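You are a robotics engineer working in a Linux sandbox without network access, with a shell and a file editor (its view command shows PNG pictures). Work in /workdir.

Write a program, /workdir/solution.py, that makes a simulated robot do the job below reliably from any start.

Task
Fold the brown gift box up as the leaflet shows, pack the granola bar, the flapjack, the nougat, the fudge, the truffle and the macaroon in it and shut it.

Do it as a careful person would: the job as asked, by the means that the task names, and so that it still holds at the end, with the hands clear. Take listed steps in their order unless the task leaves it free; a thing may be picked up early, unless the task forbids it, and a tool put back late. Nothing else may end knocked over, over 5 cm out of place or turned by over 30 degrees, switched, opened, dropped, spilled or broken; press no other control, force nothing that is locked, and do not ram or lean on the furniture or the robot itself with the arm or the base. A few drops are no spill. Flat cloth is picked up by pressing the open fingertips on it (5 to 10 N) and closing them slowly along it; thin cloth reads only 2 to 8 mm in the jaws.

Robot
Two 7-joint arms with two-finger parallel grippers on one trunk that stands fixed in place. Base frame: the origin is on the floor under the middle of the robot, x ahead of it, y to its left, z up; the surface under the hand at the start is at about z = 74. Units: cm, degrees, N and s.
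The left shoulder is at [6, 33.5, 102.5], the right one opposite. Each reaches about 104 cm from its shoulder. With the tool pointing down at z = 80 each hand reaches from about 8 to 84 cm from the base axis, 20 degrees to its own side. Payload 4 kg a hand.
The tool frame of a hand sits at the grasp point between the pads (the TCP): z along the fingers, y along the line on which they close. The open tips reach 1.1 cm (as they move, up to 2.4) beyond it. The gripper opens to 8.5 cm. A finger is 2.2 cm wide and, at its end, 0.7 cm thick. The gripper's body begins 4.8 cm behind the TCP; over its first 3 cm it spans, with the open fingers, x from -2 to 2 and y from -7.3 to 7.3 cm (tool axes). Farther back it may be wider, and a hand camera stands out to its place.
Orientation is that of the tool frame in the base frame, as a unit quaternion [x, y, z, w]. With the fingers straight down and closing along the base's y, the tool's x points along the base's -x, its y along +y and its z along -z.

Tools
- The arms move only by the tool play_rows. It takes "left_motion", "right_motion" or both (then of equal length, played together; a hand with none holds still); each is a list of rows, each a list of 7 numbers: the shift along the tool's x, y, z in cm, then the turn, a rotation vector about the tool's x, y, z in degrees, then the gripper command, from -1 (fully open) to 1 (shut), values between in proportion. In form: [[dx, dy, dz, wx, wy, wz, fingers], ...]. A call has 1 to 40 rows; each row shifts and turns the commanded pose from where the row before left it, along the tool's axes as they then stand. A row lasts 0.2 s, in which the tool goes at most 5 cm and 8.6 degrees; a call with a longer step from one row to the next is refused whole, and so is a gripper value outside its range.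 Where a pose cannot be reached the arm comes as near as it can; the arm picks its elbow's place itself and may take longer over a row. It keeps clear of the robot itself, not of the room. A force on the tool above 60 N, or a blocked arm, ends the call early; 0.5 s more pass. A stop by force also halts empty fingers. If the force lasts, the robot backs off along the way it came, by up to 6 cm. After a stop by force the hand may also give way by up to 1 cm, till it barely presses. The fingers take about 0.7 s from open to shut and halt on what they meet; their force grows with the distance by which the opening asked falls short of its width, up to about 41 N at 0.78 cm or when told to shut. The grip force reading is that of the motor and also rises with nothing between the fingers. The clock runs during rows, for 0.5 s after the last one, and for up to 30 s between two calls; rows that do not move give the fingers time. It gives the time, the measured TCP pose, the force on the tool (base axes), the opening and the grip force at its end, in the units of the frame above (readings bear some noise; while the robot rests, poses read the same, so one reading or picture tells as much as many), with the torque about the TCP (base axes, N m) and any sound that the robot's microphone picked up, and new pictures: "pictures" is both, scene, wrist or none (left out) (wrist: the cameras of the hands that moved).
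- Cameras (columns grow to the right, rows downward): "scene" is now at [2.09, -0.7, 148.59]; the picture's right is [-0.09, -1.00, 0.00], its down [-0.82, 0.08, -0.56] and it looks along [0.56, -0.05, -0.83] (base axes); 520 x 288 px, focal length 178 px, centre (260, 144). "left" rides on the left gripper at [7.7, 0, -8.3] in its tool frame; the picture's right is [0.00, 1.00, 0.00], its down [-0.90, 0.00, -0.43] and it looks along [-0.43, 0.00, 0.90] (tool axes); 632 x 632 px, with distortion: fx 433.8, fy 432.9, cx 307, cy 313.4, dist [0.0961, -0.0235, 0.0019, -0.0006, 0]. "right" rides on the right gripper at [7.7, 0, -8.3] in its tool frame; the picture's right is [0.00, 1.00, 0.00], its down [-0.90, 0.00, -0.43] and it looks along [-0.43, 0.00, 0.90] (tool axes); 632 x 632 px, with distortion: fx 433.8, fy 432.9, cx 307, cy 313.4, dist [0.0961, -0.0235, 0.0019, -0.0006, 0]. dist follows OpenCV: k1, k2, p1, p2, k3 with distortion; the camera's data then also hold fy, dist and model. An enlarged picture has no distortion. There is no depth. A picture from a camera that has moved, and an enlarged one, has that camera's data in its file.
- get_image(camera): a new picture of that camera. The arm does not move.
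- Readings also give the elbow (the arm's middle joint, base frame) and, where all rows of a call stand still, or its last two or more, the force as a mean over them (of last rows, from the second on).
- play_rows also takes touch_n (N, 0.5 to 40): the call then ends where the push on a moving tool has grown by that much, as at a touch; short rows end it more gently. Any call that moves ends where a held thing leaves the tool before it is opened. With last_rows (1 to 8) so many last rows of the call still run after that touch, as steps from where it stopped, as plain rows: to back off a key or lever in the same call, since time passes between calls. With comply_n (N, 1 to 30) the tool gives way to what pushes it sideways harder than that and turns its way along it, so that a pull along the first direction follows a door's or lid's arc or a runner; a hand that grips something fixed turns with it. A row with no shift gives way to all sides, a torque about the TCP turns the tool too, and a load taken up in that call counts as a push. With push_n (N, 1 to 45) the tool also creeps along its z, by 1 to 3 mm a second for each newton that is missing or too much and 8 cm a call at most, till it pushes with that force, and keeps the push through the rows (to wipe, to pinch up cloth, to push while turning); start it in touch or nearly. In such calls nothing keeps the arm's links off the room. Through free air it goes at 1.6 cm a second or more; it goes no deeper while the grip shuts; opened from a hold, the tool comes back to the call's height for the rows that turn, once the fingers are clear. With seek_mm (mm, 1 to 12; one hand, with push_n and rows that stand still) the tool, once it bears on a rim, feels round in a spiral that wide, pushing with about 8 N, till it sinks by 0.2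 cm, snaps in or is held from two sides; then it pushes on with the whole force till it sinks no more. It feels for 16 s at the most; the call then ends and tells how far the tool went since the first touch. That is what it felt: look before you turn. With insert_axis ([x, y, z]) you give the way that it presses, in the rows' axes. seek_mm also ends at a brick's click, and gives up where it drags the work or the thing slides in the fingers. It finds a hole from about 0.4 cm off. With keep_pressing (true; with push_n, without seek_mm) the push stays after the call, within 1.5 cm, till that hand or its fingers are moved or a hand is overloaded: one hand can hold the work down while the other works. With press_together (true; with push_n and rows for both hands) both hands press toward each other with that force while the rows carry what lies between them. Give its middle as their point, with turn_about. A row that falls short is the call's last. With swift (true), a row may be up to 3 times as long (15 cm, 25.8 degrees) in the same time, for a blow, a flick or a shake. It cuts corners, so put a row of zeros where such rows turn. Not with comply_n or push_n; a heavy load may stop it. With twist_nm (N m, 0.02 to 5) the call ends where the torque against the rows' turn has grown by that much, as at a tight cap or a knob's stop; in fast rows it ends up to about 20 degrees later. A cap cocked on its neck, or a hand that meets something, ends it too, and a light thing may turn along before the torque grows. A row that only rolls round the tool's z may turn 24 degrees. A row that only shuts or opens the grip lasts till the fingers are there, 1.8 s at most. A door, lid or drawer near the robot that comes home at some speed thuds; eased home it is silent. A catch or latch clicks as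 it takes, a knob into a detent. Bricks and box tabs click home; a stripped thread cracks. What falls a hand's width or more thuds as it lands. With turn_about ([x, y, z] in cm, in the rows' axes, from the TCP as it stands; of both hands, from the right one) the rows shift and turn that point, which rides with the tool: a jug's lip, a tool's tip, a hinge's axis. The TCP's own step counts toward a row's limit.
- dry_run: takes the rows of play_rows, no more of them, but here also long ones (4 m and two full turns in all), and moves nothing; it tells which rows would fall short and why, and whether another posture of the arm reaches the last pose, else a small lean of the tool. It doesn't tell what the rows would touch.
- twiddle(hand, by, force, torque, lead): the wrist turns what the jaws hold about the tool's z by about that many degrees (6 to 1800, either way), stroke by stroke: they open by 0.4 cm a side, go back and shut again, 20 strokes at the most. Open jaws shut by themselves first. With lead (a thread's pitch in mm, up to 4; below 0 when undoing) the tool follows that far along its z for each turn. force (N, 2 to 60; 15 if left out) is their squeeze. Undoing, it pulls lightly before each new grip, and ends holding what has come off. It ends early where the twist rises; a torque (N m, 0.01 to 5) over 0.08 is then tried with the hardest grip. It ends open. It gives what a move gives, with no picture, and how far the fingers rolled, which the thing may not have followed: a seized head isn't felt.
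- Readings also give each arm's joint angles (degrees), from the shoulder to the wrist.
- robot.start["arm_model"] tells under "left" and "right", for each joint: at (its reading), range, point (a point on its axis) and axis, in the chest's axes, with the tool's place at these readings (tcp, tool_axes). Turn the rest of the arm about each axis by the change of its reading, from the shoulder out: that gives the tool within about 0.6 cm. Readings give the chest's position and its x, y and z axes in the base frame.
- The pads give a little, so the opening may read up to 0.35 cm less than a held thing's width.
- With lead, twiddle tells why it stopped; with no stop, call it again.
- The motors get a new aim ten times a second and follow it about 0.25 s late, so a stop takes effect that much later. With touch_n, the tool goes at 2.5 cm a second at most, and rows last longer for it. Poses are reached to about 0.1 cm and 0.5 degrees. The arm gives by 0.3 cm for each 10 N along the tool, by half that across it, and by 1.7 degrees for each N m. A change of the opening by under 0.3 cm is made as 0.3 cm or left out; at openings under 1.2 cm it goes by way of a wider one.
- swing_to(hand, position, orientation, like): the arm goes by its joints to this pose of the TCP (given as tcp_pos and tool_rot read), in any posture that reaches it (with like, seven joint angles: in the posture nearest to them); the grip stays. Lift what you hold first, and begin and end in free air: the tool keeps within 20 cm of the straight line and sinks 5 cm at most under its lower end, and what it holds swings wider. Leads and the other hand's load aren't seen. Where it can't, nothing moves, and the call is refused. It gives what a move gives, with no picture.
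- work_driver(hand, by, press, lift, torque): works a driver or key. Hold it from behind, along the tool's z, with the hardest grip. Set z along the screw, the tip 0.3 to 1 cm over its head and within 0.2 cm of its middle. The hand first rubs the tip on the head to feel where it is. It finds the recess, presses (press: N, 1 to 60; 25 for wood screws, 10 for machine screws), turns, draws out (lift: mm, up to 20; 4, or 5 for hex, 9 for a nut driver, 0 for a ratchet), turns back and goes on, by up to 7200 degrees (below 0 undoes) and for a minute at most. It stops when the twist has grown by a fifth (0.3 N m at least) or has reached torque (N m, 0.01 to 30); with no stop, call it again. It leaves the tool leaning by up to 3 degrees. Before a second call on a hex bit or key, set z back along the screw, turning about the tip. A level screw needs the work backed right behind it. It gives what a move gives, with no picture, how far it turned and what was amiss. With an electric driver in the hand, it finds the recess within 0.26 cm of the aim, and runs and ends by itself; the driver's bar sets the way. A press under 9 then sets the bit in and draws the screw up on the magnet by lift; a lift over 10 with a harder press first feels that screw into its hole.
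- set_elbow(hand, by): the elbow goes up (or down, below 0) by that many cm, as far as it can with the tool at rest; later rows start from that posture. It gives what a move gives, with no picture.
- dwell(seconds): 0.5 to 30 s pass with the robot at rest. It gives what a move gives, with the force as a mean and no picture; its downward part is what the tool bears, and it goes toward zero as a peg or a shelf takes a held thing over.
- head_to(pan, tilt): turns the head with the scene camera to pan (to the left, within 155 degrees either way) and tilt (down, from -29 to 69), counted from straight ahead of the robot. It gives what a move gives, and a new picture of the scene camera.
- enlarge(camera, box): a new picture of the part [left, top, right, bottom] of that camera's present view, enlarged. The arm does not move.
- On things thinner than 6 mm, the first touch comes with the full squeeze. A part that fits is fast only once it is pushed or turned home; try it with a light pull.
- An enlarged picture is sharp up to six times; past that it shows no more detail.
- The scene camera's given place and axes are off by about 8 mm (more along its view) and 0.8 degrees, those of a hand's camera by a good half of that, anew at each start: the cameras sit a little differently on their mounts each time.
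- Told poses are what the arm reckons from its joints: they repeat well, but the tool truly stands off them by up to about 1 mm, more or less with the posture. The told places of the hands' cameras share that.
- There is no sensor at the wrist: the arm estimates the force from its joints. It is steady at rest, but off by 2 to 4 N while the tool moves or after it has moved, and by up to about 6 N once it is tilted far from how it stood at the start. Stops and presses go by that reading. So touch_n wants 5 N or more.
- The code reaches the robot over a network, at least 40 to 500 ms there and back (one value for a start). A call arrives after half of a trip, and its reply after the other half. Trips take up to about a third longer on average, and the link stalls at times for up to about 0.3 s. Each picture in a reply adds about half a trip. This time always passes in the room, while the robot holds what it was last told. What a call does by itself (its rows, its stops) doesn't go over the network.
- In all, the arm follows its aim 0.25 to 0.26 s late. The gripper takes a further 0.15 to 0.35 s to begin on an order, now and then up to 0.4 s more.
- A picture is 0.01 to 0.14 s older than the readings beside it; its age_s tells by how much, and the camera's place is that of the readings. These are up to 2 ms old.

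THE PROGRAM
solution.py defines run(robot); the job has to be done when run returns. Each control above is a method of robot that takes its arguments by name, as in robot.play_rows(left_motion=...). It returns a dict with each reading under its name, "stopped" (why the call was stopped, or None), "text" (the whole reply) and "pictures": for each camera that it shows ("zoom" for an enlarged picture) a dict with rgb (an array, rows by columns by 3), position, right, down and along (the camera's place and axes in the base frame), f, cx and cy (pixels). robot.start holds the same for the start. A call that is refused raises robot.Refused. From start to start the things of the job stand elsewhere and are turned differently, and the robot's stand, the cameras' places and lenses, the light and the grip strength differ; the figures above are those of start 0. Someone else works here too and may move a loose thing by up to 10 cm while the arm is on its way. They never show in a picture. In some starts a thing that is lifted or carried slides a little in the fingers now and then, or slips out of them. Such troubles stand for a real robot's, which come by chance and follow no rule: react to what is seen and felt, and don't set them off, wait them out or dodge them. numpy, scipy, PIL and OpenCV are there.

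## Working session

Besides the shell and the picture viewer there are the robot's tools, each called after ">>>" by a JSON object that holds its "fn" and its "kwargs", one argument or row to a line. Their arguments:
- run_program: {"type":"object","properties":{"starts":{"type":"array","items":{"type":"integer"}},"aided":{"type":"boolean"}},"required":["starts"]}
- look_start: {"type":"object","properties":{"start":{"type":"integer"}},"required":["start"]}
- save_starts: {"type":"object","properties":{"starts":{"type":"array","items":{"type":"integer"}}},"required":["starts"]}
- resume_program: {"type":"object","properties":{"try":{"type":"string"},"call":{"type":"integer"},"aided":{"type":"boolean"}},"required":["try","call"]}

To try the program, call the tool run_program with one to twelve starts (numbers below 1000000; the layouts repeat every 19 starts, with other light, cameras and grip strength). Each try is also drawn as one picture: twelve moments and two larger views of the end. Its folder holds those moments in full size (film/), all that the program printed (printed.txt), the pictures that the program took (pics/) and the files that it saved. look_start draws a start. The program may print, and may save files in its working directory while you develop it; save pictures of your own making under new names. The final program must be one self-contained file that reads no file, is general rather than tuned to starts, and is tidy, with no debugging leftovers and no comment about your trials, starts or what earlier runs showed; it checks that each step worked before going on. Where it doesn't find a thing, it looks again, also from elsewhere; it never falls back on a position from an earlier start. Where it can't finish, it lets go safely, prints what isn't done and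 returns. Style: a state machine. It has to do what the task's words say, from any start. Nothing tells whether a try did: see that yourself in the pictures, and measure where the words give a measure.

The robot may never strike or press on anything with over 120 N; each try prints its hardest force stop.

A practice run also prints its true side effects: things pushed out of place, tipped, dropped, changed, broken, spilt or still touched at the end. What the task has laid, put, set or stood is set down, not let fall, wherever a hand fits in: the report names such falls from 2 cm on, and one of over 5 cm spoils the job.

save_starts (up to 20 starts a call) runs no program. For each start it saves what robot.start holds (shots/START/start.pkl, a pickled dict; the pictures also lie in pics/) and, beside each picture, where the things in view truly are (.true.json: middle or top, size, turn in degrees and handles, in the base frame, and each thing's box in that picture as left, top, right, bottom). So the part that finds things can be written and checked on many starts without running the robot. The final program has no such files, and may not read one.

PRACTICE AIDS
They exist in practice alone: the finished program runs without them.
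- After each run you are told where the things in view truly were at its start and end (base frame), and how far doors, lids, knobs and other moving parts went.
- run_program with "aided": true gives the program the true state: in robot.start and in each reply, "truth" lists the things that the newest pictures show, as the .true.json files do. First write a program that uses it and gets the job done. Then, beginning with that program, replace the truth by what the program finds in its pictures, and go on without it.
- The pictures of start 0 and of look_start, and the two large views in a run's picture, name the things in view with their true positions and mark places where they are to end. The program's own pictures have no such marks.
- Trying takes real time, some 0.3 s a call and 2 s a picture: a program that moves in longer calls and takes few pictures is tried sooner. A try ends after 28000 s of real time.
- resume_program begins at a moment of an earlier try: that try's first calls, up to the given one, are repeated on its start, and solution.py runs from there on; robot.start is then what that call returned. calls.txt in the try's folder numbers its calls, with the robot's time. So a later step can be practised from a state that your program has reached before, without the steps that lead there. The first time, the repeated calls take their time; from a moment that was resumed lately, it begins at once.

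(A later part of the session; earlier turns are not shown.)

```bash
cd /workdir; cat sol/g_eyes.py sol/f_sweets.py; cat dev/spy.py dev/pa dev/mv dev/ed.py
```

```text
# ---------------------------------------------------------------------------------- keeping track

class Scene:
    """What is known about the table, the box and the things round it, and the looks that keep it up."""

    CELL = 0.3
    XS, YS = np.arange(15, 95, CELL), np.arange(-65, 65, CELL)

    def __init__(self, robot, arms):
        self.robot, self.arms = robot, arms
        self.cameras = {name: Camera() for name in ("scene", *HANDS)}
        for hand in HANDS:
            self.cameras[hand].learn(tones(robot.start["pictures"][hand]["rgb"]))
        self.head = self.box = self.near_edge = self.right_edge = None
        self.angles = dict.fromkeys(PANELS, 0.0)
        self.clutter, self.leaflet = [], np.zeros((0, 3))
        self.sweets, self.packed = {}, {}

    def turn_head(self, pan):
        self.head = View(self.robot.head_to(pan=pan, tilt=56)["pictures"]["scene"], Camera())

    def zoom(self, points, margin):
        """An enlarged picture from the head that holds the points, with a margin round them."""
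        lens = self.head
        lens.remount(self.cameras["scene"].mount)
        pixels = lens.project((np.reshape(points, (-1, 1, 3)) + margin * BALL).reshape(-1, 3))
        full = np.array(lens.shape[::-1])
        half = np.clip(np.ptp(pixels, axis=0), full / 6, full) / 2
        middle = np.clip((pixels.min(axis=0) + pixels.max(axis=0)) / 2, half, full - half)
        reply = self.robot.enlarge(camera="scene", box=[round(v) for v in (*(middle - half), *(middle + half))])
        arms = np.vstack([self.arms.balls(hand) for hand in HANDS]) + (0, 0, 0, 0.6)
        return View(reply["pictures"]["zoom"], self.cameras["scene"], arms)

    def hand_view(self, hand):
        fingers = hand_balls(self.arms.measured(hand))[:8]
        return View(self.robot.get_image(camera=hand)["pictures"][hand], self.cameras[hand], fingers)

    def overview(self):
        return self.zoom(TABLE.world([(18, -42, 0), (18, 48, 0), (92, 0, 0)]), 0)

    def box_points(self, names=PANELS):
        """Points on the panels and round their rims, in the box frame."""
        slabs = fold_up(self.angles)
        rims = [carried(slabs[name], RIMS[name][0]) for name in names]
        return np.vstack(rims + [rim[::2] * share + rim.mean(axis=0) * (1 - share) for rim in rims for share in (0.3, 0.65)])

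    def find_box(self):
        for pan in (0, 25, -25):
            self.turn_head(pan)
            self.cameras["scene"] = Camera()
            self.box = find_blank(self.overview(), self.angles)
            if self.box:
                return
        raise Setback("the flat box is not in sight")

    def survey(self, hinges=()):
        """With the hands out of the way: finds the box, measures these hinges and maps the table."""
        wide = self.overview()
        for reach, turns in ((20, sweep(-45, 45, 3)), (1.2, sweep(-3, 3, 1.5))):
            self.box, _ = wide.match(card_evidence(wide), self.box, solids_of(fold_up(self.angles)), reach, turns, 0.4)
        view = self.zoom(self.box.world(self.box_points()), 3)
        self._refit(view)
        for name in hinges:
            self.measure(name)
        if any(self.angles.values()) and missing_card(view, self.box, self.angles) > 4:
            for name in [name for name in PANELS if name != "base" and "ear" not in name.split()] * 2:
                self.angles[name] = measure_hinge(wide, self.box, self.angles, name, 0, 105)
        if self.angles["front wall"] > 80:
            self.angles.update(ROLLED)
        self._refit(view)
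        self._map_table(wide)

    def measure(self, name):
        """Reads a hinge's angle off a close view of where its panels can be."""
        reach = []
        for angle in (0, 45, 90):
            slabs = fold_up({**self.angles, name: angle})
            reach += solids_of({part: slabs[part] for part in branch(name)})
        view = self.zoom(self.box.world(np.vstack(reach)), 1)
        low = -30 if name.endswith(" ear") else 0
        self.angles[name] = measure_hinge(view, self.box, self.angles, name, low, 105)

    def confirm(self, tolerance=0.9):
        """With a hand about to touch: brings the box's place up to date, unless it has been moved."""
        before = self.box
        points = self.box_points()
        view = self.zoom(before.world(points), 2)
        self._refit(view)
        shift = np.linalg.norm(self.box.world(points) - before.world(points), axis=1).mean()
        if shift > tolerance or missing_card(view, self.box, self.angles) > 8:
            raise Setback("the box has moved")

    def unpacked(self):
        return [name for name in SWEETS if name not in self.packed]

    def bodies(self, but):
        """Points on all other sweets whose places are known."""
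        places = {**self.sweets, **{name: self.box.at(*spot) for name, spot in self.packed.items()}}
        return [place.world(body_of(SWEETS[name])) for name, place in places.items() if name != but]

    def find_sweets(self, names):
        """Takes a close look at each small thing on the table. Gives the middles of those it cannot name."""
        fits, unnamed, view = [], [], None
        for lump in self.clutter:
            middle = lump.mean(axis=0)
            if view is None or read_at(np.ones(view.shape), view.project(middle + 5 * BALL)).min() < 0.5:
                view = self.zoom(lump, 4)
            found = name_sweets(view, names, self.things_in(view), Frame(*middle[:2]), np.ptp(lump, axis=0).max() / 2)
            fits += found
            unnamed += [] if found else [middle]
        self.sweets = {name: place for _, name, place in sorted(fits, key=lambda fit: fit[0])}
        return unnamed

    def find_stray(self, view, name, near):
        """Looks for a sweet among the small things in a hand's view that are not accounted for."""
        scale = view.pixels_per_cm(near)
        known = view.silhouette(TABLE, [TABLE.local(body) for body in self.bodies(name)])
        things = self.things_in(view) & ~grown(known, 0.4 * scale)
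        labels, _ = ndimage.label(~grown(~things, 0.3 * scale))
        large = (np.bincount(labels.ravel())[labels] > 60 * scale ** 2) & (labels > 0)
        place, score = fit_sweet(view, SWEETS[name], things & ~grown(large, scale), Frame(*near[:2]), 13)
        if score > 0.4:
            self.sweets[name] = place

    def check_packed(self, view):
        """Brings the places of the packed sweets up to date. Gives the names of those that do not show."""
        things, missing = self.things_in(view), []
        for name, spot in self.packed.items():
            place, score = fit_sweet(view, SWEETS[name], things, self.box.at(*spot), 1.5)
            if score > 0.5:
                self.packed[name] = self.box.spot_of(place)
            elif score < 0.1:
                missing.append(name)
        return missing

    def box_in(self, view, margin):
        outline = view.silhouette(self.box, solids_of(fold_up(self.angles)))
        return grown(outline, margin * view.pixels_per_cm(self.box.origin))

    def things_in(self, view, margin=0.4):
        """The pixels that show neither the table nor, up to a margin round the box, its card."""
        box = self.box_in(view, margin)
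        red, warmth = (cv2.blur(image, (3, 3)) for image in (view.red, view.yellow + 0.3 * view.light))
        card = box & view.card
        if card.any():
            box &= (red < 0.28) & (red > np.median(red[card]) - 0.035) & (warmth < np.median(warmth[card]) + 0.1)
        return view.open & ~view.table & ~box

    def _refit(self, view):
        loose = [name for name in ("base", "back wall", "lid", "flap", "far side", "far wing", "front wall")
                 if self.angles[name]]
        self.box, self.angles = fit_box(view, self.box, self.angles, loose)

    def _map_table(self, view):
        """Finds the table's edges, the foot of what stands on it, and the small things that lie on it."""
        xs, ys = self.XS, self.YS
        free = view.plan(view.table, xs, ys) > 0.5
        self.near_edge = xs[np.argmax(free[:, np.abs(ys) < 40].mean(axis=1) > 0.15)] + 0.7
        self.right_edge = ys[np.argmax(free[(xs > 35) & (xs < 75)].mean(axis=0) > 0.15)]

        taken = view.plan(self.things_in(view, 2.5) & ~self.box_in(view, 0.6), xs, ys) > 0.5
        taken &= (xs[:, None] > self.near_edge + 0.5) & (ys > self.right_edge + 1.5)
        large = cv2.morphologyEx(np.uint8(ndimage.binary_fill_holes(taken)), cv2.MORPH_OPEN, np.ones((5, 61))) > 0
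        foot = [(xs[np.argmax(column)], y, 0) for y, column in zip(ys[::3], large.T[::3]) if column.any()]
        self.leaflet = TABLE.world([point + height * (Z + 0.45 * X) for point in foot for height in range(0, 28, 2)]
                                   or np.zeros((0, 3)))
        small = ndimage.binary_opening(taken & ~ndimage.binary_dilation(large, iterations=2), iterations=2)
        labels, count = ndimage.label(ndimage.binary_closing(small, iterations=2))
        cells = [np.nonzero(labels == label) for label in range(1, count + 1)]
        self.clutter = [TABLE.world(np.c_[xs[i], ys[j], 0 * i]) for i, j in cells if len(i) * self.CELL ** 2 > 4]


# ---------------------------------------------------------------------------------- the sweets
# A sweet's own x axis runs across its width. Its slot is x, y and that axis's turn in the box frame.
# The two bars go in first, since the fingers that set them down need the room of the other slots.

Sweet = namedtuple("Sweet", "size cupped shade slot")
SWEETS = {
    "granola bar": Sweet((2.8, 6.2, 1.7), False, "banded", (-3.4, -0.2, 90)),
    "nougat": Sweet((2.4, 5.0, 2.0), False, "pale", (3.6, -0.3, 90)),
    "flapjack": Sweet((3.6, 4.6, 1.8), False, "golden", (2.9, 4.1, 0)),
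    "fudge": Sweet((3.2, 3.2, 2.0), False, "dark", (-2.95, 4.3, 0)),
    "truffle": Sweet((3.5, 3.5, 2.2), True, "dark", (-2.95, -4.3, 0)),
    "macaroon": Sweet((3.5, 3.5, 2.2), True, "pale", (2.95, -4.3, 0)),
}


def body_of(sweet):
    """Points whose hull is the sweet as it lies."""
    if sweet.cupped:
        rings = ((0.38, 0), (0.5, 0.65), (0.33, 0.93), (0.1, 1))
        return np.array([r * heading(angle) + z * Z for angle in range(0, 360, 20) for r, z in rings]) * sweet.size
    grid = np.array(list(product(sweep(-0.5, 0.5, 0.17), sweep(-0.5, 0.5, 0.13), (-0.5, 0.5))))
    return grid * np.subtract(sweet.size, 0.12) + Z * sweet.size[2] / 2


def like_turns(sweet):
    """The turns after which a sweet looks the same."""
    return range(0, 360, 30 if sweet.cupped else 90 if sweet.size[0] == sweet.size[1] else 180)


def shade_mask(view, shade):
    red, yellow, light = view.red, view.yellow, view.light
    golden = (red > 0.08) & (red < 0.27) & (yellow > 0.2)
    return {"golden": golden,
            "banded": golden | (red < -0.15),
            "dark": (red > 0.21) & (light < -0.5),
            "pale": (red > 0.055) & (red < 0.18) & (yellow < 0.25) & (light > -1.2)}[shade]


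def grown(mask, pixels):
    return cv2.distanceTransform(np.uint8(mask == 0), cv2.DIST_L2, 3) <= pixels


def fit_sweet(view, sweet, things, guess, reach):
    """Where near a guess the sweet fits a mask of things best, and how well, up to 1."""
    scale, body = view.pixels_per_cm(guess.origin), [body_of(sweet)]
    tinted = cv2.GaussianBlur(np.float32(shade_mask(view, sweet.shade) & things), (0, 0), 0.2 * scale) > 0.5
    own = ~grown(~grown(things & grown(tinted, 0.35 * scale), 0.3 * scale), 0.3 * scale)
    evidence = np.where(own, 1.0, np.where(view.open, -1.0, 0.0))
    coarse, fine = ([0], [0]) if sweet.cupped else (range(-90, 90, 9), sweep(-12, 12, 1.5))
    place, _ = view.match(evidence, guess, body, reach, coarse, 0.15)
    place, _ = view.match(cv2.GaussianBlur(evidence, (0, 0), 0.1 * scale), place, body, 0.5, fine, 0.05)

    inside = view.silhouette(place, body) > 0
    area = max(inside.sum(), 0.8 * np.prod(sweet.size[:2]) * scale ** 2)
    if (np.sum(inside & (view.red < -0.15)) > 0.15 * area) != (sweet.shade == "banded"):
        return place, 0.0
    return place, (evidence[inside].sum() - np.sum(own & ~inside & grown(inside, scale))) / area


def name_sweets(view, names, things, guess, reach):
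    """Those of the sweets that show near a guess, each as (score, name, place); a thing is what fits it best."""
    fits = [(score, name, place) for name in names
            for place, score in [fit_sweet(view, SWEETS[name], things, guess, reach)] if score > 0.6]
    return [(score, name, place) for score, name, place in fits
            if not any(better > score and np.linalg.norm(other.origin - place.origin) < 2 for better, _, other in fits)]



# ---- development aid
import json, time, pickle, traceback
np.set_printoptions(precision=2,suppress=True,linewidth=200)
_log=open('log.txt','w'); _calls=open('moves.txt','w')
def trace(*a): _print(*a,file=_log,flush=True)
_print=print
def print(*a): trace('  PRINT',*a)
PIV={'right side':(8.65,0),'left side':(-8.65,0),'front wall':(0,-8.15),'back wall':(0,8.15)}
FLATP={'lid':((0,12.95),(0,20.63)),'lid flap':((0,28.26),(0,30.23)),'inner wall':((0,-13.65),(0,-16.02)),'wall top':((0,-12.95),(0,-13.33)),'right lid wing':((8.2,20.63),(10.05,20.92)),'left lid wing':((-8.2,20.63),(-10.05,20.92)),
 'right front ear':((11.12,-7.84),(11.06,-10.76)),'left front ear':((-11.12,-7.84),(-11.06,-10.76)),'right back ear':((11.12,7.8),(11.04,10.51)),'left back ear':((-11.12,7.8),(-11.04,10.51))}
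def true_frame(fresh):
    k=fresh.get('inside'); A=[];W=[]
    if k: A=[(0,0.16)]; W=[k['top'][:2]]
    k=k or fresh['brown gift box']
    for n,v in fresh.items():
        if n in PIV: A.append(PIV[n]); W.append(v['pivot'][:2])
        if n in FLATP and v['centre'][2]<74.5 and v['pivot'][2]<74.5: A+=FLATP[n]; W+=[v['pivot'][:2],v['centre'][:2]]
    A=np.array(A)@[1,1j]; W=np.array(W)@[1,1j]
    r=((W-W.mean())*np.conj(A-A.mean())).sum()+33*np.exp(1j*np.radians(k['yaw'])); r/=abs(r); c=W.mean()-r*A.mean(); yaw=np.degrees(np.angle(r))
    return Frame(c.real,c.imag,yaw,1) if abs(yaw)<90 else Frame(c.real,c.imag,wrap(yaw+180),-1)

KNOWN=('time_s','left_','right_','chest','head pan','left joints allow','right joints allow','stops so far','hardest press','picture','truth')
def short(n): return ''.join(w[0] for w in n.split())+('g' if 'wing' in n else '')
def aim_after(h,k):
    pos,rot,_=JOB.arms.aim[h]
    for r in k.get(h+'_motion',()): pos=pos+rot@r[:3]; rot=rot@rotation(r[3:6])
    return pos
_fit=fit_sweet
def fit_sweet(view,sweet,things,guess,reach):
    p,sc=_fit(view,sweet,things,guess,reach); who=traceback.extract_stack()[-2].name
    if sc<dict(pick_up=.7,check_packed=.4,find_stray=9).get(who,-9): trace(f'   {who} {[n for n in SWEETS if SWEETS[n] is sweet][0]} {sc:.2f}',wrap(p.place-guess.place).round(1))
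    return p,sc
class Spy:
    def __init__(s,robot):
        s._r=robot; s.start=robot.start; s.Refused=robot.Refused; s.fresh={}; s.n=0; s.t=0; s.rec=[]; s._note(robot.start)
    def _note(s,r):
        t=r.get('truth'); s.t=r.get('time_s',s.t)
        if t: s.fresh={k['name'].replace('brown gift box ',''):k for k in (t['things'] if isinstance(t,dict) else t)}
    def __getattr__(s,name):
        def f(**k):
            r=getattr(s._r,name)(**k); s.n+=1; s._note(r)
            for p in (r.get('pictures') or {}).values(): p['n']=s.n
            if name in('play_rows','dwell','swing_to','set_elbow'):
                for l in r['text'].split('\n'):
                    if not l.startswith(KNOWN) and 'left the tool' not in l and not (name=='swing_to' and 'leant' not in l and 'stop' not in l): trace('   TEXT',s.n,l[:200])
                b=JOB.scene.box or TABLE
                who='/'.join(f.name for f in traceback.extract_stack()[-8:-1] if f.name not in('play','move','wait','f','<lambda>','attempt','run','g','_call','step_through','work'))
                out=[]
                for h in HANDS:
                    p=Pose(np.array(r[h+'_tcp_pos']),Rotation.from_quat(r[h+'_tool_rot']).as_matrix(),r[h+'_opening'])
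                    if tip_of(p)[2]<97: out+=[h[0],b.local(tip_of(p)).round(1),'lag',(p.pos-aim_after(h,k))@b.axes,'F',(np.array(r[h+'_wrist_force'])@b.axes).round(),r[h+'_opening'],round(r[h+'_finger_force'])]
                _print(s.n,round(s.t),who,*out,'E',round(r['right_elbow'][1]),s.ang() if not s.sweet else s.sw(s.sweet,b),'j7',[round(r[h+'_joint angles'][6]) for h in HANDS],'STOP' if r['stopped'] else '',file=_calls,flush=True)
            return r
        return f
    def true_angles(s):
        k=s.fresh.get('inside') or s.fresh.get('brown gift box')
        if not k: return {}
        m=dict(zip(('right','left')[::1 if abs(k['yaw'])<90 else -1],('far','near')))
        return {' '.join(m.get(w,w) for w in n.replace('lid wing','wing').replace('lid flap','flap').split()):v['now'] for n,v in s.fresh.items() if 'now' in v}
    def ang(s): return ' '.join(f'{short(n)}={v:.0f}' for n,v in sorted(s.true_angles().items()) if abs(v)>1.5)
    def cmp(s):
        sc=JOB.scene; ta=s.true_angles(); err=''
        if 'inside' in s.fresh or 'brown gift box' in s.fresh: err=sc.box.place-true_frame(s.fresh).place
        return f'{sc.box.place.round(1)} err {err} '+' '.join(f'{short(n)}={v:.0f}'+(f'/{ta[n]:.0f}' if n in ta else '') for n,v in sc.angles.items() if (n in ta and abs(v-ta[n])>2.5) or abs(v-s.last.get(n,0))>2.5)
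    last={}; sweet=None
    def sw(s,n,b):
        k=s.fresh.get(n)
        return f"S{b.local(k['centre']).round(1)} {wrap(k['yaw']-b.yaw):.0f} t{k['tilt']}" if k else 'S?'
def wrap_method(cls,name,after=None,before=None):
    old=getattr(cls,name)
    def g(self,*a,**k):
        if before: before(self,*a,**k)
        try: return old(self,*a,**k)
        finally:
            if after: after(self,*a,**k)
    setattr(cls,name,g)
def _view(self,picture,camera,hidden=()):
    if picture['f']<200: return
    sc=JOB.scene; name=f'v{SPY.n:03d}'
    cv2.imwrite(name+'.png',np.asarray(picture['rgb'])[...,::-1])
    SPY.rec.append(dict(n=SPY.n,who=[f.name for f in traceback.extract_stack()[-9:-2] if f.name!='g'],pic={k:v for k,v in picture.items() if k!='rgb'},mount=camera.mount,tone=camera.table_tone,hidden=hidden,box=sc.box and (*sc.box.place,sc.box.side),angles=dict(sc.angles),truth=SPY.fresh,true_angles=SPY.true_angles(),hands={h:tuple(JOB.arms.measured(h)) for h in HANDS}))
def snapshot():
    sc=JOB.scene
    pickle.dump(SPY.rec,open('views.pkl','wb'))
    SNAP[SPY.n]=dict(box=(*sc.box.place,sc.box.side),angles=dict(sc.angles),cams={k:(c.mount,c.table_tone) for k,c in sc.cameras.items()},packed=dict(sc.packed),finished=dict(JOB.finished),clicks=JOB.arms.clicks)
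    pickle.dump(SNAP,open('snap.pkl','wb'))
SNAP={}
def _surveyed(self,*a,**k):
    trace('   see',SPY.n,SPY.cmp(),'| things',len(self.clutter)); SPY.last=dict(self.angles); snapshot()
def _before(self,state):
    trace(f'#{SPY.n} t={SPY.t:.0f} {state.name}'); SPY.sweet=state.name if state.name in SWEETS else None
def _after(self,state):
    if SPY.sweet: trace('   now',SPY.sw(SPY.sweet,JOB.scene.box))
def _confirmed(self,*a,**k):
    _print('   confirm',SPY.n,SPY.cmp(),file=_calls,flush=True)
wrap_method(View,'__init__',_view); wrap_method(Scene,'survey',_surveyed); wrap_method(Scene,'confirm',_confirmed)
wrap_method(Job,'attempt',before=_before,after=_after)
def _plan(self,name,grip,spot,floor):
    if abs(grip.lean)>25 or np.abs(np.subtract(spot,SWEETS[name].slot)[:2]).max()>.9: trace('   plan',name,grip.hand,grip.width,round(azimuth(grip.camera)),grip.lean,spot)
wrap_method(Packer,'transfer',before=_plan)
RESUME=None
def prepare(): pass
def run(robot):
    global SPY,JOB
    SPY=Spy(robot)
    if RESUME: SPY.start=dict(SPY.start,pictures={h:dict(rgb=np.full((8,8,3),100)) for h in HANDS})
    JOB=Job(SPY)
    if RESUME:
        snap,first=pickle.loads(RESUME)
        def begin():
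            sc=JOB.scene; sc.head=View(SPY.get_image(camera='scene')['pictures']['scene'],Camera()); sc.box=Frame(*snap['box']); sc.angles=snap['angles']
            for k,(m,t) in snap['cams'].items(): sc.cameras[k].mount=m; sc.cameras[k].table_tone=t; sc.cameras[k].samples=[0]*9
            sc.packed=snap.get('packed',{}); JOB.finished.update(snap['finished']); JOB.arms.clicks=snap['clicks']; JOB.equip()
            for h in HANDS: JOB.arms.swing_home(h)
            sc.survey()
        JOB.begin=begin; old=JOB.states
        def states():
            st=old(); return st[[s.name for s in st].index(first):]
        JOB.states=states
    prepare()
    try: JOB.run()
    except SystemExit: pass
    except BaseException: trace(traceback.format_exc()[-1500:])
    pickle.dump(SPY.rec,open('views.pkl','wb')); trace('END',SPY.n,round(SPY.t),SPY.ang())
#!/usr/bin/env python3
# pa [run number] : only what was unusual
import sys,glob,re,os,itertools
a=sys.argv[1:]; n=a[0] if a and a[0]!='.' else sorted(os.listdir('/workdir/runs'))[-1].split('_')[0]
for d in sorted(glob.glob(f'/workdir/runs/{n}_*')):
    if a[1:] and d.split('start')[1] not in a[1:]: continue
    if not os.path.exists(d+'/log.txt'):
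        print('==',d.split('/')[-1],' | '.join(open(d+'/printed.txt').read().splitlines())[:900]); continue
    L=open(d+'/log.txt').read().splitlines(); out=[]; seen={}
    for l in L:
        m=re.match(r'#(\d+) t=\d+ (.*)',l)
        if m:
            k=m[2].replace('room for ','@'); seen.setdefault(k,[]).append(m[1]); cur=m[1]
        elif l.startswith('   see'):
            e=re.search(r'err \[\s*(\S+)\s+(\S+)\s+([^\s\]]+)',l)
            if e and 'cameras' in seen and max(abs(float(e[1])),abs(float(e[2])),abs(float(e[3]))/3)>.3: out.append(f'#{cur} {e[0]}]')
        elif not re.match(r'\s*(now|plan 3.5 None|TEXT \d+ heard: click, click$)',l): out.append(re.sub(r'\s+',' ',f'#{cur if seen else 0} '+l.replace('PRINT','').replace('array',''))[:110])
    print('==',d.split('/')[-1],' '.join(f'{k}:{",".join(v)}' for k,v in seen.items() if len(v)>1 or k[0]=='@')); print('  '+'\n  '.join(out))
#!/usr/bin/env python3
# mv [rundir|start] from to [hand]  : compact moves
import sys,glob,re,os
a=sys.argv[1:]; last=sorted(os.listdir('/workdir/runs'))[-1]
d=a[0] if '_' in a[0] else (last if a[0]=='.' else last.split('_')[0]+'_start'+a[0])
lo,hi=int(a[1]),int(a[2]); hand=a[3] if len(a)>3 else None
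for l in open(f'/workdir/runs/{d}/moves.txt'):
    m=re.match(r'\s*(?:confirm )?(\d+)',l)
    if not m or not lo<=int(m[1])<=hi: continue
    if hand: l=re.sub(r' [%s] \[[^]]*\] lag \[[^]]*\] F \[[^]]*\] \S+ \S+'%('r' if hand=='l' else 'l'),'',l)
    l=re.sub(r'\s+',' ',l).replace('[ ','[').replace(' ]',']').replace('. ',' ').replace('.]',']').replace(' lag ',' d').replace(' F ',' F')
    l=re.sub(r' [fn]be=\S+','',l) if len(a)<5 else l
    print(l[:230])
def sub(f,old,new):
    f='/workdir/'+f; s=open(f).read(); assert s.count(old)==1,(s.count(old),old[:60]); open(f,'w').write(s.replace(old,new))
def between(f,a,b,new):
    f='/workdir/'+f; s=open(f).read(); assert s.count(a)==1,(s.count(a),a); i=s.index(a); j=s.index(b,i+1) if b else len(s); open(f,'w').write(s[:i]+new+s[j:])
```

```bash
cd /workdir; dev/mv 051_start45 57 179 | cut -c1-200 | grep -v -e withdraw -e 'hold' | head -90
```

```text
 confirm 59 [44.9 -17.6 6.1] err [0.21 0.07 0.44] ffe=-17/-11 
63 132 bend/pry/approach/go l [0.1 0.4 0.6] d[0.13 -0.09 1.23] F[-3 5 19] 0.0 34 r [-15.7 -3.9 7.4] d[-0.03 -0.01 0.01] F[0 -3 1] 3.99 0 E -19 fs=86 j7 [69, 17] 
 confirm 64 [44.9 -17.7 6] err [0.23 0.06 0.33] 
65 134 fold_side/bend/pry/approach l [0.1 0.5 0.6] d[0.13 -0.1 1.23] F[-3 5 19] 0.0 34 r [-15.7 -3.9 1.2] d[-0.04 -0.01 0.02] F[-0 -1 2] 3.99 0 E -18 fs=86 j7 [69, 38] 
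66 137 fold_side/bend/pry l [0.1 0.5 0.6] d[0.14 -0.11 1.23] F[-3 5 18] 0.0 34 r [-14.9 -3.9 0] d[-0.49 0.02 0.22] F[-9 -0 10] 3.99 0 E -17 fs=86 j7 [69, 41] 
67 140 fold_side/bend/pry l [0.4 0.4 0.6] d[0.34 -0.18 1.23] F[-1 2 18] 0.0 34 r [-14.7 -4.2 0.1] d[-0.41 -0.09 -0.09] F[-8 -2 -2] 3.99 0 E -18 fs=86 ns=5 j7 [70, 50] 
68 145 fold_side/bend l [0.5 0.4 0.6] d[0.44 -0.2 1.2] F[1 2 18] 0.0 34 r [-6.4 -4.1 1.6] d[-0.05 -0.06 0.02] F[-1 -3 1] 3.99 0 E -15 fs=86 j7 [70, 35] 
69 153 fold_side/bend l [0.5 0.4 0.6] d[0.44 -0.2 1.2] F[1 2 17] 0.0 34 r [-6.4 -4 1.6] d[-0.07 -0.04 0.05] F[-1 -2 1] 3.99 0 E -15 fs=86 j7 [70, 35] 
70 155 fold_side/bend l [0.5 0.3 0.6] d[0.44 -0.21 1.2] F[0 2 17] 0.0 34 r [-12.5 -4 5.9] d[-0.06 0.01 -0] F[-2 -1 -1] 3.99 0 E -17 fs=86 j7 [70, 29] 
 confirm 76 [45.2 -17.7 7.1] err [0.2 0.06 0.32] ffe=-17/-11 
80 171 bend/pry/approach/go l [0.2 0.3 0.6] d[0.16 -0.13 1.23] F[-3 5 21] 0.0 34 r [-15.8 -3.9 7.4] d[-0.11 0.01 0.03] F[1 -1 1] 3.99 0 E -19 fs=86 j7 [69, 19] 
 confirm 81 [45.3 -17.8 7] err [0.19 0.05 0.3] nfe=-17/0 
82 173 fold_side/bend/pry/approach l [0.1 0.5 0.6] d[0.15 -0.14 1.23] F[-3 6 21] 0.0 34 r [-15.8 -3.9 1.1] d[-0.1 0.02 -0.06] F[-0 -1 2] 3.99 0 E -17 fs=86 j7 [69, 38] 
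83 175 fold_side/bend/pry l [0.1 0.5 0.6] d[0.15 -0.15 1.23] F[-3 5 20] 0.0 34 r [-15 -3.8 0] d[-0.5 0.09 0.24] F[-10 -1 7] 3.99 1 E -17 fs=86 j7 [69, 42] 
84 179 fold_side/bend/pry l [0.3 0.4 0.6] d[0.32 -0.23 1.21] F[-2 3 19] 0.0 34 r [-14.7 -4.2 0.1] d[-0.38 -0.03 -0.05] F[-7 -2 1] 3.99 0 E -18 fs=86 j7 [70, 52] 
85 183 fold_side/bend l [0.4 0.4 0.6] d[0.4 -0.23 1.22] F[-1 3 20] 0.0 34 r [-6.4 -4 1.6] d[-0.02 0 -0.01] F[-3 -1 1] 3.99 0 E -15 fs=86 j7 [70, 36] 
86 191 fold_side/bend l [0.4 0.4 0.6] d[0.39 -0.24 1.22] F[-1 3 20] 0.0 34 r [-6.4 -4 1.6] d[-0.05 -0 0.02] F[-3 -1 1] 3.99 0 E -15 fs=86 j7 [70, 36] 
87 194 fold_side/bend l [0.4 0.3 0.6] d[0.39 -0.25 1.22] F[-1 2 19] 0.0 34 r [-12.6 -3.9 5.9] d[-0.1 0.08 0.05] F[-1 -1 -0] 3.99 0 E -18 fs=86 j7 [69, 29] 
 confirm 93 [45.5 -17.8 8.1] err [0.22 0.06 0.41] fs=88/86 ffe=-17/-11 
97 210 bend/pry/approach/go l [0.2 0.3 0.6] d[0.16 -0.14 1.2] F[-3 5 20] 0.0 33 r [-15.8 -3.8 7.4] d[-0.11 0.11 0.05] F[0 -1 -1] 3.99 0 E -19 fs=86 j7 [69, 20] 
 confirm 98 [45.6 -18 7.9] err [0.19 0.05 0.36] nfe=-17/0 
99 212 fold_side/bend/pry/approach l [0.1 0.5 0.6] d[0.16 -0.14 1.2] F[-3 5 20] 0.0 34 r [-15.8 -3.8 1.2] d[-0.12 0.09 -0.02] F[-1 -1 0] 3.99 0 E -17 fs=86 j7 [69, 40] 
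100 214 fold_side/bend/pry l [0.1 0.5 0.6] d[0.17 -0.16 1.2] F[-2 5 19] 0.0 34 r [-15 -3.8 0] d[-0.5 0.07 0.23] F[-9 -2 10] 4.03 2 E -17 fs=86 j7 [69, 45] 
101 217 fold_side/bend/pry l [0.3 0.4 0.6] d[0.32 -0.22 1.23] F[-0 3 18] 0.0 34 r [-14.3 -4 0.3] d[-0.05 0.08 0.15] F[-2 -1 6] 3.99 1 E -18 fs=86 j7 [70, 53] 
106 226 slide/approach/go r [-0.1 1.1 7.3] d[-0.07 0.07 -0.02] F[-2 -2 1] 4.51 0 E -12 ffe=-11 fs=86 j7 [16, 23] 
 confirm 107 [45.7 -17.9 8.4] err [0.2 0.06 0.4] fs=89/86 ffe=-17/-11 
108 228 slide/approach r [-0.1 1 1.5] d[-0.08 -0.01 0.05] F[-2 -1 -0] 4.51 0 E -10 ffe=-11 fs=86 j7 [16, 28] 
109 230 slide r [-0 1.1 0.3] d[-0.03 0.08 0.48] F[-6 -1 13] 4.55 2 E -10 ffe=-11 fs=86 j7 [16, 29] 
110 234 slide r [-1.4 3.6 0.3] d[0.31 -0.12 0.47] F[2 -4 11] 4.58 1 E -8 ffe=-11 fs=86 j7 [16, 15] 
 confirm 115 [44 -16.3 4.4] err [0.19 0.05 0.42] ffe=-17/-11 
119 248 bend/pry/approach/go l [0.1 0.4 0.6] d[0.15 -0.13 1.24] F[-5 6 22] 0.0 34 r [-15.8 -3.8 7.4] d[-0.12 0.1 0.01] F[-1 -3 1] 3.99 0 E -18 fs=86 j7 [68, 12] 
 confirm 120 [44 -16.4 4.3] err [0.16 0.03 0.29] nfe=-17/0 
121 249 fold_side/bend/pry/approach l [0.1 0.5 0.6] d[0.16 -0.14 1.24] F[-5 6 22] 0.0 34 r [-15.8 -3.8 1.2] d[-0.11 0.1 -0.01] F[-1 -2 0] 3.99 0 E -16 fs=86 j7 [68, 34] 
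122 252 fold_side/bend/pry l [0.1 0.5 0.6] d[0.17 -0.16 1.24] F[-4 6 22] 0.0 33 r [-15.1 -3.8 0] d[-0.61 0.08 0.24] F[-11 -1 11] 4.03 2 E -15 fs=86 j7 [68, 38] 
123 255 fold_side/bend/pry l [0.3 0.4 0.6] d[0.3 -0.22 1.22] F[-1 3 21] 0.0 34 r [-14.4 -4.1 0.3] d[-0.14 0.07 0.13] F[-4 -2 6] 3.99 1 E -16 fs=86 j7 [68, 47] 
 confirm 129 [44.2 -16.4 4.7] err [0.21 0.03 0.39] ffe=-17/-11 
133 271 bend/pry/approach/go l [0.2 0.3 0.6] d[0.19 -0.14 1.21] F[-4 7 23] 0.0 34 r [-15.7 -3.8 7.3] d[-0.06 0.11 0] F[-1 -1 1] 3.99 0 E -17 fs=86 j7 [69, 14] 
 confirm 134 [44.2 -16.5 4.6] err [0.16 0.02 0.3] nfe=-17/0 
135 273 fold_side/bend/pry/approach l [0.2 0.5 0.6] d[0.19 -0.15 1.21] F[-4 6 22] 0.0 34 r [-15.8 -3.8 1.2] d[-0.07 0.08 -0.04] F[-1 -2 -0] 3.99 0 E -15 fs=86 j7 [69, 36] 
136 276 fold_side/bend/pry l [0.2 0.4 0.6] d[0.19 -0.16 1.21] F[-4 6 22] 0.0 33 r [-14.9 -3.8 0] d[-0.43 0.12 0.25] F[-8 -3 9] 3.99 1 E -15 fs=86 j7 [69, 40] 
137 279 fold_side/bend/pry l [0.3 0.4 0.6] d[0.33 -0.21 1.23] F[-2 4 21] 0.0 33 r [-14.7 -4 0.2] d[-0.32 0.08 0.03] F[-6 -2 2] 3.99 0 E -16 fs=86 j7 [69, 49] 
138 284 fold_side/bend l [0.3 0.4 0.6] d[0.33 -0.21 1.23] F[-2 4 21] 0.0 34 r [-6.4 -3.9 1.7] d[-0.05 0.11 0.06] F[-1 -1 2] 3.99 0 E -13 fs=86 j7 [69, 33] 
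139 291 fold_side/bend l [0.3 0.4 0.6] d[0.33 -0.23 1.23] F[-2 4 21] 0.0 33 r [-6.4 -3.9 1.7] d[-0.06 0.11 0.09] F[-1 -1 2] 3.99 0 E -13 fs=86 j7 [69, 34] 
140 294 fold_side/bend l [0.3 0.4 0.6] d[0.34 -0.23 1.23] F[-2 4 21] 0.0 34 r [-12.5 -3.9 6] d[-0.13 0.14 0.07] F[-1 -1 -1] 3.99 0 E -16 fs=86 j7 [69, 26] 
 confirm 146 [44.3 -16.5 5.1] err [0.19 0.05 0.47] ffe=-17/-11 
150 310 bend/pry/approach/go l [0.2 0.3 0.6] d[0.16 -0.14 1.23] F[-3 7 21] 0.0 34 r [-15.8 -3.7 7.3] d[-0.08 0.17 -0.02] F[-1 0 -0] 3.99 0 E -17 fs=86 j7 [70, 15] 
 confirm 151 [44.4 -16.6 5] err [0.16 0.04 0.29] nfe=-17/0 
152 312 fold_side/bend/pry/approach l [0.1 0.5 0.6] d[0.16 -0.15 1.23] F[-3 6 21] 0.0 34 r [-15.8 -3.7 1.2] d[-0.09 0.14 -0.01] F[-3 -2 2] 3.99 0 E -15 fs=86 j7 [70, 37] 
153 314 fold_side/bend/pry l [0.2 0.4 0.6] d[0.17 -0.16 1.23] F[-2 6 21] 0.0 34 r [-15 -3.7 0] d[-0.52 0.2 0.24] F[-12 -1 12] 4.03 1 E -15 fs=86 j7 [70, 40] 
154 318 fold_side/bend/pry l [0.3 0.4 0.6] d[0.29 -0.23 1.24] F[-2 4 20] 0.0 34 r [-14.7 -4 0.1] d[-0.39 0.11 -0.05] F[-7 -3 1] 3.99 0 E -16 fs=86 j7 [71, 51] 
155 322 fold_side/bend l [0.3 0.4 0.6] d[0.33 -0.24 1.22] F[-2 5 20] 0.0 34 r [-6.5 -3.8 1.6] d[-0.06 0.21 0.02] F[-3 -3 1] 3.99 0 E -13 fs=86 j7 [71, 36] 
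156 330 fold_side/bend l [0.3 0.3 0.6] d[0.33 -0.26 1.22] F[-2 4 20] 0.0 34 r [-6.5 -3.8 1.7] d[-0.1 0.22 0.04] F[-3 -3 1] 3.99 0 E -13 fs=86 j7 [71, 36] 
157 333 fold_side/bend l [0.3 0.3 0.6] d[0.33 -0.26 1.22] F[-2 4 20] 0.0 34 r [-12.7 -3.8 5.9] d[-0.17 0.22 0] F[-3 -1 -1] 3.99 0 E -16 fs=86 j7 [71, 26] 
 confirm 163 [44.6 -16.7 5.9] err [0.18 0.06 0.47] ffe=-17/-11 
167 349 bend/pry/approach/go l [0.2 0.3 0.6] d[0.18 -0.13 1.22] F[-4 7 22] 0.0 34 r [-15.8 -3.7 7.3] d[-0.11 0.2 -0.02] F[-2 -1 2] 3.99 0 E -17 fs=86 j7 [70, 18] 
 confirm 168 [44.6 -16.8 5.7] err [0.18 0.05 0.38] nfe=-17/0 
169 350 fold_side/bend/pry/approach l [0.1 0.5 0.6] d[0.18 -0.14 1.22] F[-4 7 22] 0.0 34 r [-15.8 -3.8 1.2] d[-0.11 0.12 -0.01] F[-2 0 2] 3.99 0 E -15 fs=86 j7 [71, 38] 
170 353 fold_side/bend/pry l [0.2 0.5 0.6] d[0.19 -0.15 1.22] F[-3 6 21] 0.0 33 r [-15 -3.7 0] d[-0.55 0.23 0.23] F[-9 0 12] 4.03 1 E -15 fs=86 j7 [71, 42] 
171 356 fold_side/bend/pry l [0.3 0.4 0.6] d[0.3 -0.26 1.24] F[-1 4 22] 0.0 34 r [-14.7 -3.9 0.2] d[-0.37 0.2 -0.02] F[-5 -2 4] 3.99 0 E -16 fs=86 j7 [71, 52] 
172 361 fold_side/bend l [0.3 0.4 0.6] d[0.33 -0.27 1.24] F[-2 4 21] 0.0 33 r [-6.5 -3.8 1.6] d[-0.11 0.16 0.02] F[-2 0 1] 3.99 0 E -13 fs=86 j7 [71, 36] 
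173 369 fold_side/bend l [0.3 0.3 0.6] d[0.33 -0.29 1.24] F[-1 3 21] 0.0 34 r [-6.6 -3.8 1.6] d[-0.13 0.18 0.04] F[-2 1 1] 3.99 0 E -13 fs=86 j7 [71, 36] 
174 371 fold_side/bend l [0.3 0.3 0.6] d[0.33 -0.29 1.24] F[-1 4 21] 0.0 34 r [-12.7 -3.8 5.9] d[-0.19 0.24 0.04] F[-1 -2 -1] 3.99 0 E -16 fs=86 j7 [71, 29] 
```

```bash
cd /workdir; cat dev/kin.py; dev/pa 051
```

```text
import pickle,numpy as np
from scipy.spatial.transform import Rotation as R
M=pickle.load(open('/workdir/shots/18/start.pkl','rb'))['arm_model']
def fk(h,q):
    m=M[h]; rot=np.eye(3); off=np.array([0,0,102.48]); P=[];A=[]
    for p,a,d in zip(np.array(m['point']),np.array(m['axis']),np.array(q)-m['at']):
        P.append(rot@p+off); A.append(rot@a); r=R.from_rotvec(a*d,degrees=True).as_matrix(); off=off+rot@(p-r@p); rot=rot@r
    return rot@m['tcp']+off,rot@np.array(m['tool_axes']).T,np.array(P),np.array(A)
def follow(h,q,pos,rot,n=60):
    q=np.array(q,float)
    for i in range(n+4):
        t,r,P,A=fk(h,q); J=np.vstack([np.cross(A,t-P).T/100,A.T]); e=np.r_[(pos-t)/100,R.from_matrix(rot@r.T).as_rotvec()]/max(1,n-i)
        q+=np.degrees(np.linalg.pinv(J)@e)
    return q
def swivel(h,q):
    t,r,P,A=fk(h,q); u=P[5]-P[1]; u/=np.linalg.norm(u); l=np.cross([0,0,1],u); l/=np.linalg.norm(l); e=P[3]-P[1]
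    return round(np.degrees(np.arctan2(e@l,e@np.cross(u,l)))),P[3].round()
def up(az): c=np.array([np.cos(np.radians(az)),np.sin(np.radians(az)),0]); return np.column_stack([c,np.cross([0,0,-1],c),[0,0,-1]])
if __name__=='__main__':
    for h,s,q0,y in(('right',-1,[55,31,38,99,-22,58,-10],-31),('left',1,[45,29,20,99,-12,56,-20],36)):
        q=follow(h,q0,np.array([45,10*s,90.4]),up(0)); print(h,q.round(),swivel(h,q))
        q=follow(h,q,np.array([45,y,100.4]),up(0)); print(' home',q.round(),swivel(h,q))
        for x,yy,az in((45,10,0),(45,25,-90),(42,37,-90),(60,38,-90),(60,38,-130),(42,28,90),(27,9,0),(42,0,90),(75,20,-90)):
            k=follow(h,q,np.array([x,yy*s,77]),up(az*s)); print('  ',x,yy*s,az*s,k.round(),swivel(h,k))
== 051_start39 @cameras:8 near wing:220,230,241,252,263,274,285,297
  #220 TEXT 226 left hand out of reach, approached as far as the arm can: row 7 (row 7: joint 4 at its end (1 is
  #220 near wing: the left hand cannot get there
  #230 TEXT 236 left hand out of reach, approached as far as the arm can: row 7 (row 7: joint 4 at its end (1 is
  #230 near wing: the left hand cannot get there
  #241 TEXT 247 left hand out of reach, approached as far as the arm can: row 7 (row 7: joint 4 at its end (1 is
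  #241 near wing: the left hand cannot get there
  #252 TEXT 258 left hand out of reach, approached as far as the arm can: row 7 (row 7: joint 4 at its end (1 is
  #252 near wing: the left hand cannot get there
  #263 TEXT 269 left hand out of reach, approached as far as the arm can: row 7 (row 7: joint 4 at its end (1 is
  #263 near wing: the left hand cannot get there
  #274 TEXT 280 left hand out of reach, approached as far as the arm can: row 7 (row 7: joint 4 at its end (1 is
  #274 near wing: the left hand cannot get there
  #285 TEXT 291 left hand out of reach, approached as far as the arm can: row 7 (row 7: joint 4 at its end (1 is
  #285 near wing: the left hand cannot get there
  #297 TEXT 303 left hand out of reach, approached as far as the arm can: row 7 (row 7: joint 4 at its end (1 is
  #297 near wing: the left hand cannot get there
  #297 Stopping, since near wing does not succeed. Not done: near wing, flap, lid up, granola bar, nougat, flapj
  #297 END 308 567 bw=7 fbe=87 fs=89 fwg=92 nbe=89
== 051_start40 @cameras:8 @near side:58 near wing:229,242,255,268,281,295,308,321
  #229 TEXT 237 left hand out of reach, approached as far as the arm can: row 2 (row 2: joint 4 at its end (1 is
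  #229 near wing: the left hand cannot get there
  #242 TEXT 250 left hand out of reach, approached as far as the arm can: row 2 (row 2: joint 4 at its end (1 is
  #242 near wing: the left hand cannot get there
  #255 TEXT 263 left hand out of reach, approached as far as the arm can: row 2 (row 2: joint 4 at its end (1 is
  #255 near wing: the left hand cannot get there
  #268 TEXT 276 left hand out of reach, approached as far as the arm can: row 2 (row 2: joint 4 at its end (1 is
  #268 near wing: the left hand cannot get there
  #281 TEXT 289 left hand out of reach, approached as far as the arm can: row 2 (row 2: joint 4 at its end (1 is
  #281 near wing: the left hand cannot get there
  #295 TEXT 303 left hand out of reach, approached as far as the arm can: row 2 (row 2: joint 4 at its end (1 is
  #295 near wing: the left hand cannot get there
  #308 TEXT 316 left hand out of reach, approached as far as the arm can: row 2 (row 2: joint 4 at its end (1 is
  #308 near wing: the left hand cannot get there
  #321 TEXT 329 left hand out of reach, approached as far as the arm can: row 2 (row 2: joint 4 at its end (1 is
  #321 near wing: the left hand cannot get there
  #321 Stopping, since near wing does not succeed. Not done: near wing, flap, lid up, granola bar, nougat, flapj
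  #321 END 334 640 ffe=90 fwg=93 fw=90 iw=99 wt=80
== 051_start41 @cameras:8
  #286 find_stray nougat 0.00 [ 12.4 13.4 -10.5]
  #286 find_stray nougat 0.84 [ -0.3 9.7 -73.5]
  #381 The box is folded, packed and shut.
  #381 END 406 828 ffe=90 fwg=93 f=87 fw=89 iw=96 l=93 nfe=90 wt=83
== 051_start42 @cameras:8,17 near side:65,79,94,108 @back ears:125
  #65 near side: the edge slipped off the fingers
  #79 near side: the edge slipped off the fingers
  #94 near side: the edge slipped off the fingers
  #403 find_stray truffle 0.00 [10.2 6.8 0. ]
  #403 find_stray truffle 0.85 [ 4.7 -10. 0. ]
  #446 The box is folded, packed and shut.
  #446 END 470 857 bw=89 ffe=90 f=88 fw=89 iw=97 nbe=90 nfe=90 wt=82
== 051_start44 @cameras:8 near side:56,70 @back crease:172 near wing:244,261,278
  #56 near side: the edge slipped off the fingers
  #437 The box is folded, packed and shut.
  #437 END 461 948 bw=89 fbe=90 ffe=90 f=89 fw=89 iw=96 nfe=90 wt=83
== 051_start45 @cameras:8 near side:57,74,91,113,127,144,161,179 @near side:105 @back crease:278 @far wing:332 truffle:486,499
  #91 near side: the edge slipped off the fingers
  #113 near side: the edge slipped off the fingers
  #486 truffle: it slipped out of the fingers
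  #538 The box is folded, packed and shut.
  #538 END 563 1125 ffe=90 fwg=93 f=88 fw=89 iw=95 l=92 nfe=90 wt=84
== 051_start48 cameras:8,32 @far side:56 macaroon:385,393
  #8 cameras: the cameras' views of the blank do not agree
  #8 err [ 0.05  1.76 -0.59]
  #385 pick_up macaroon -0.79 [-2.4 2.4 0. ]
  #385 macaroon: it has been moved
  #414 The box is folded, packed and shut.
  #414 END 439 847 ffe=90 fwg=92 f=88 fw=89 iw=97 l=92 nfe=90 wt=82
== 051_start49 @cameras:8 @near side:57 granola bar:278,287 macaroon:372,384
  #278 pick_up granola bar -0.29 [ 2.4 -2.4 -100.5]
  #278 granola bar: it has been moved
  #372 macaroon: it slipped out of the fingers
  #405 The box is folded, packed and shut.
  #405 END 429 788 ffe=90 fwg=92 f=86 fw=89 iw=97 l=93 nfe=90 wt=82
== 051_start51 @near side:49
  #386 The box is folded, packed and shut.
  #386 END 410 752 ffe=90 fwg=93 f=88 fw=90 iw=97 l=92 nfe=90 wt=82
== 051_start53 @cameras:8 @near side:56 nougat:300,314
  #300 nougat: it slipped out of the fingers
  #409 The box is folded, packed and shut.
  #409 END 434 756 ffe=90 fwg=92 f=89 fw=89 iw=96 l=91 nfe=90 wt=83
== 051_start54 @cameras:8 near wing:221,232,244,255,266,277,288,300
  #221 TEXT 227 left hand out of reach, approached as far as the arm can: row 8 (row 8: joint 4 at its end (1 is
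  #221 near wing: the left hand cannot get there
  #232 TEXT 238 left hand out of reach, approached as far as the arm can: row 8 (row 8: joint 4 at its end (1 is
  #232 near wing: the left hand cannot get there
  #244 TEXT 250 left hand out of reach, approached as far as the arm can: row 8 (row 8: joint 4 at its end (1 is
  #244 near wing: the left hand cannot get there
  #255 TEXT 261 left hand out of reach, approached as far as the arm can: row 8 (row 8: joint 4 at its end (1 is
  #255 near wing: the left hand cannot get there
  #266 TEXT 272 left hand out of reach, approached as far as the arm can: row 8 (row 8: joint 4 at its end (1 is
  #266 near wing: the left hand cannot get there
  #277 TEXT 283 left hand out of reach, approached as far as the arm can: row 8 (row 8: joint 4 at its end (1 is
  #277 near wing: the left hand cannot get there
  #288 TEXT 294 left hand out of reach, approached as far as the arm can: row 8 (row 8: joint 4 at its end (1 is
  #288 near wing: the left hand cannot get there
  #300 TEXT 306 left hand out of reach, approached as far as the arm can: row 8 (row 8: joint 4 at its end (1 is
  #300 near wing: the left hand cannot get there
  #300 Stopping, since near wing does not succeed. Not done: near wing, flap, lid up, granola bar, nougat, flapj
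  #300 END 311 621 bw=7 fbe=86 fwg=93 nbe=89 wt=81
== 051_start55 @cameras:8 nougat:289,298 flapjack:316,332
  #270 plan granola bar right 6.2 0 -32 [-1.4 0.8 90. ]
  #289 plan nougat right 2.4 90 0 [ 5.1 -0.3 270. ]
  #289 pick_up nougat -0.70 [-2.4 -2.4 73.5]
  #289 nougat: it has been moved
  #298 plan nougat right 2.4 90 0 [ 5.1 -0.3 270. ]
  #316 plan flapjack left 4.6 0 -32 [ 15 6 360]
  #332 plan flapjack left 3.6 -90 0 [2.9 5.1 0. ]
  #407 The box is folded, packed and shut.
  #407 END 433 809 ffe=90 f=88 fw=89 iw=94 l=92 nfe=90 nwg=93 wt=85
```

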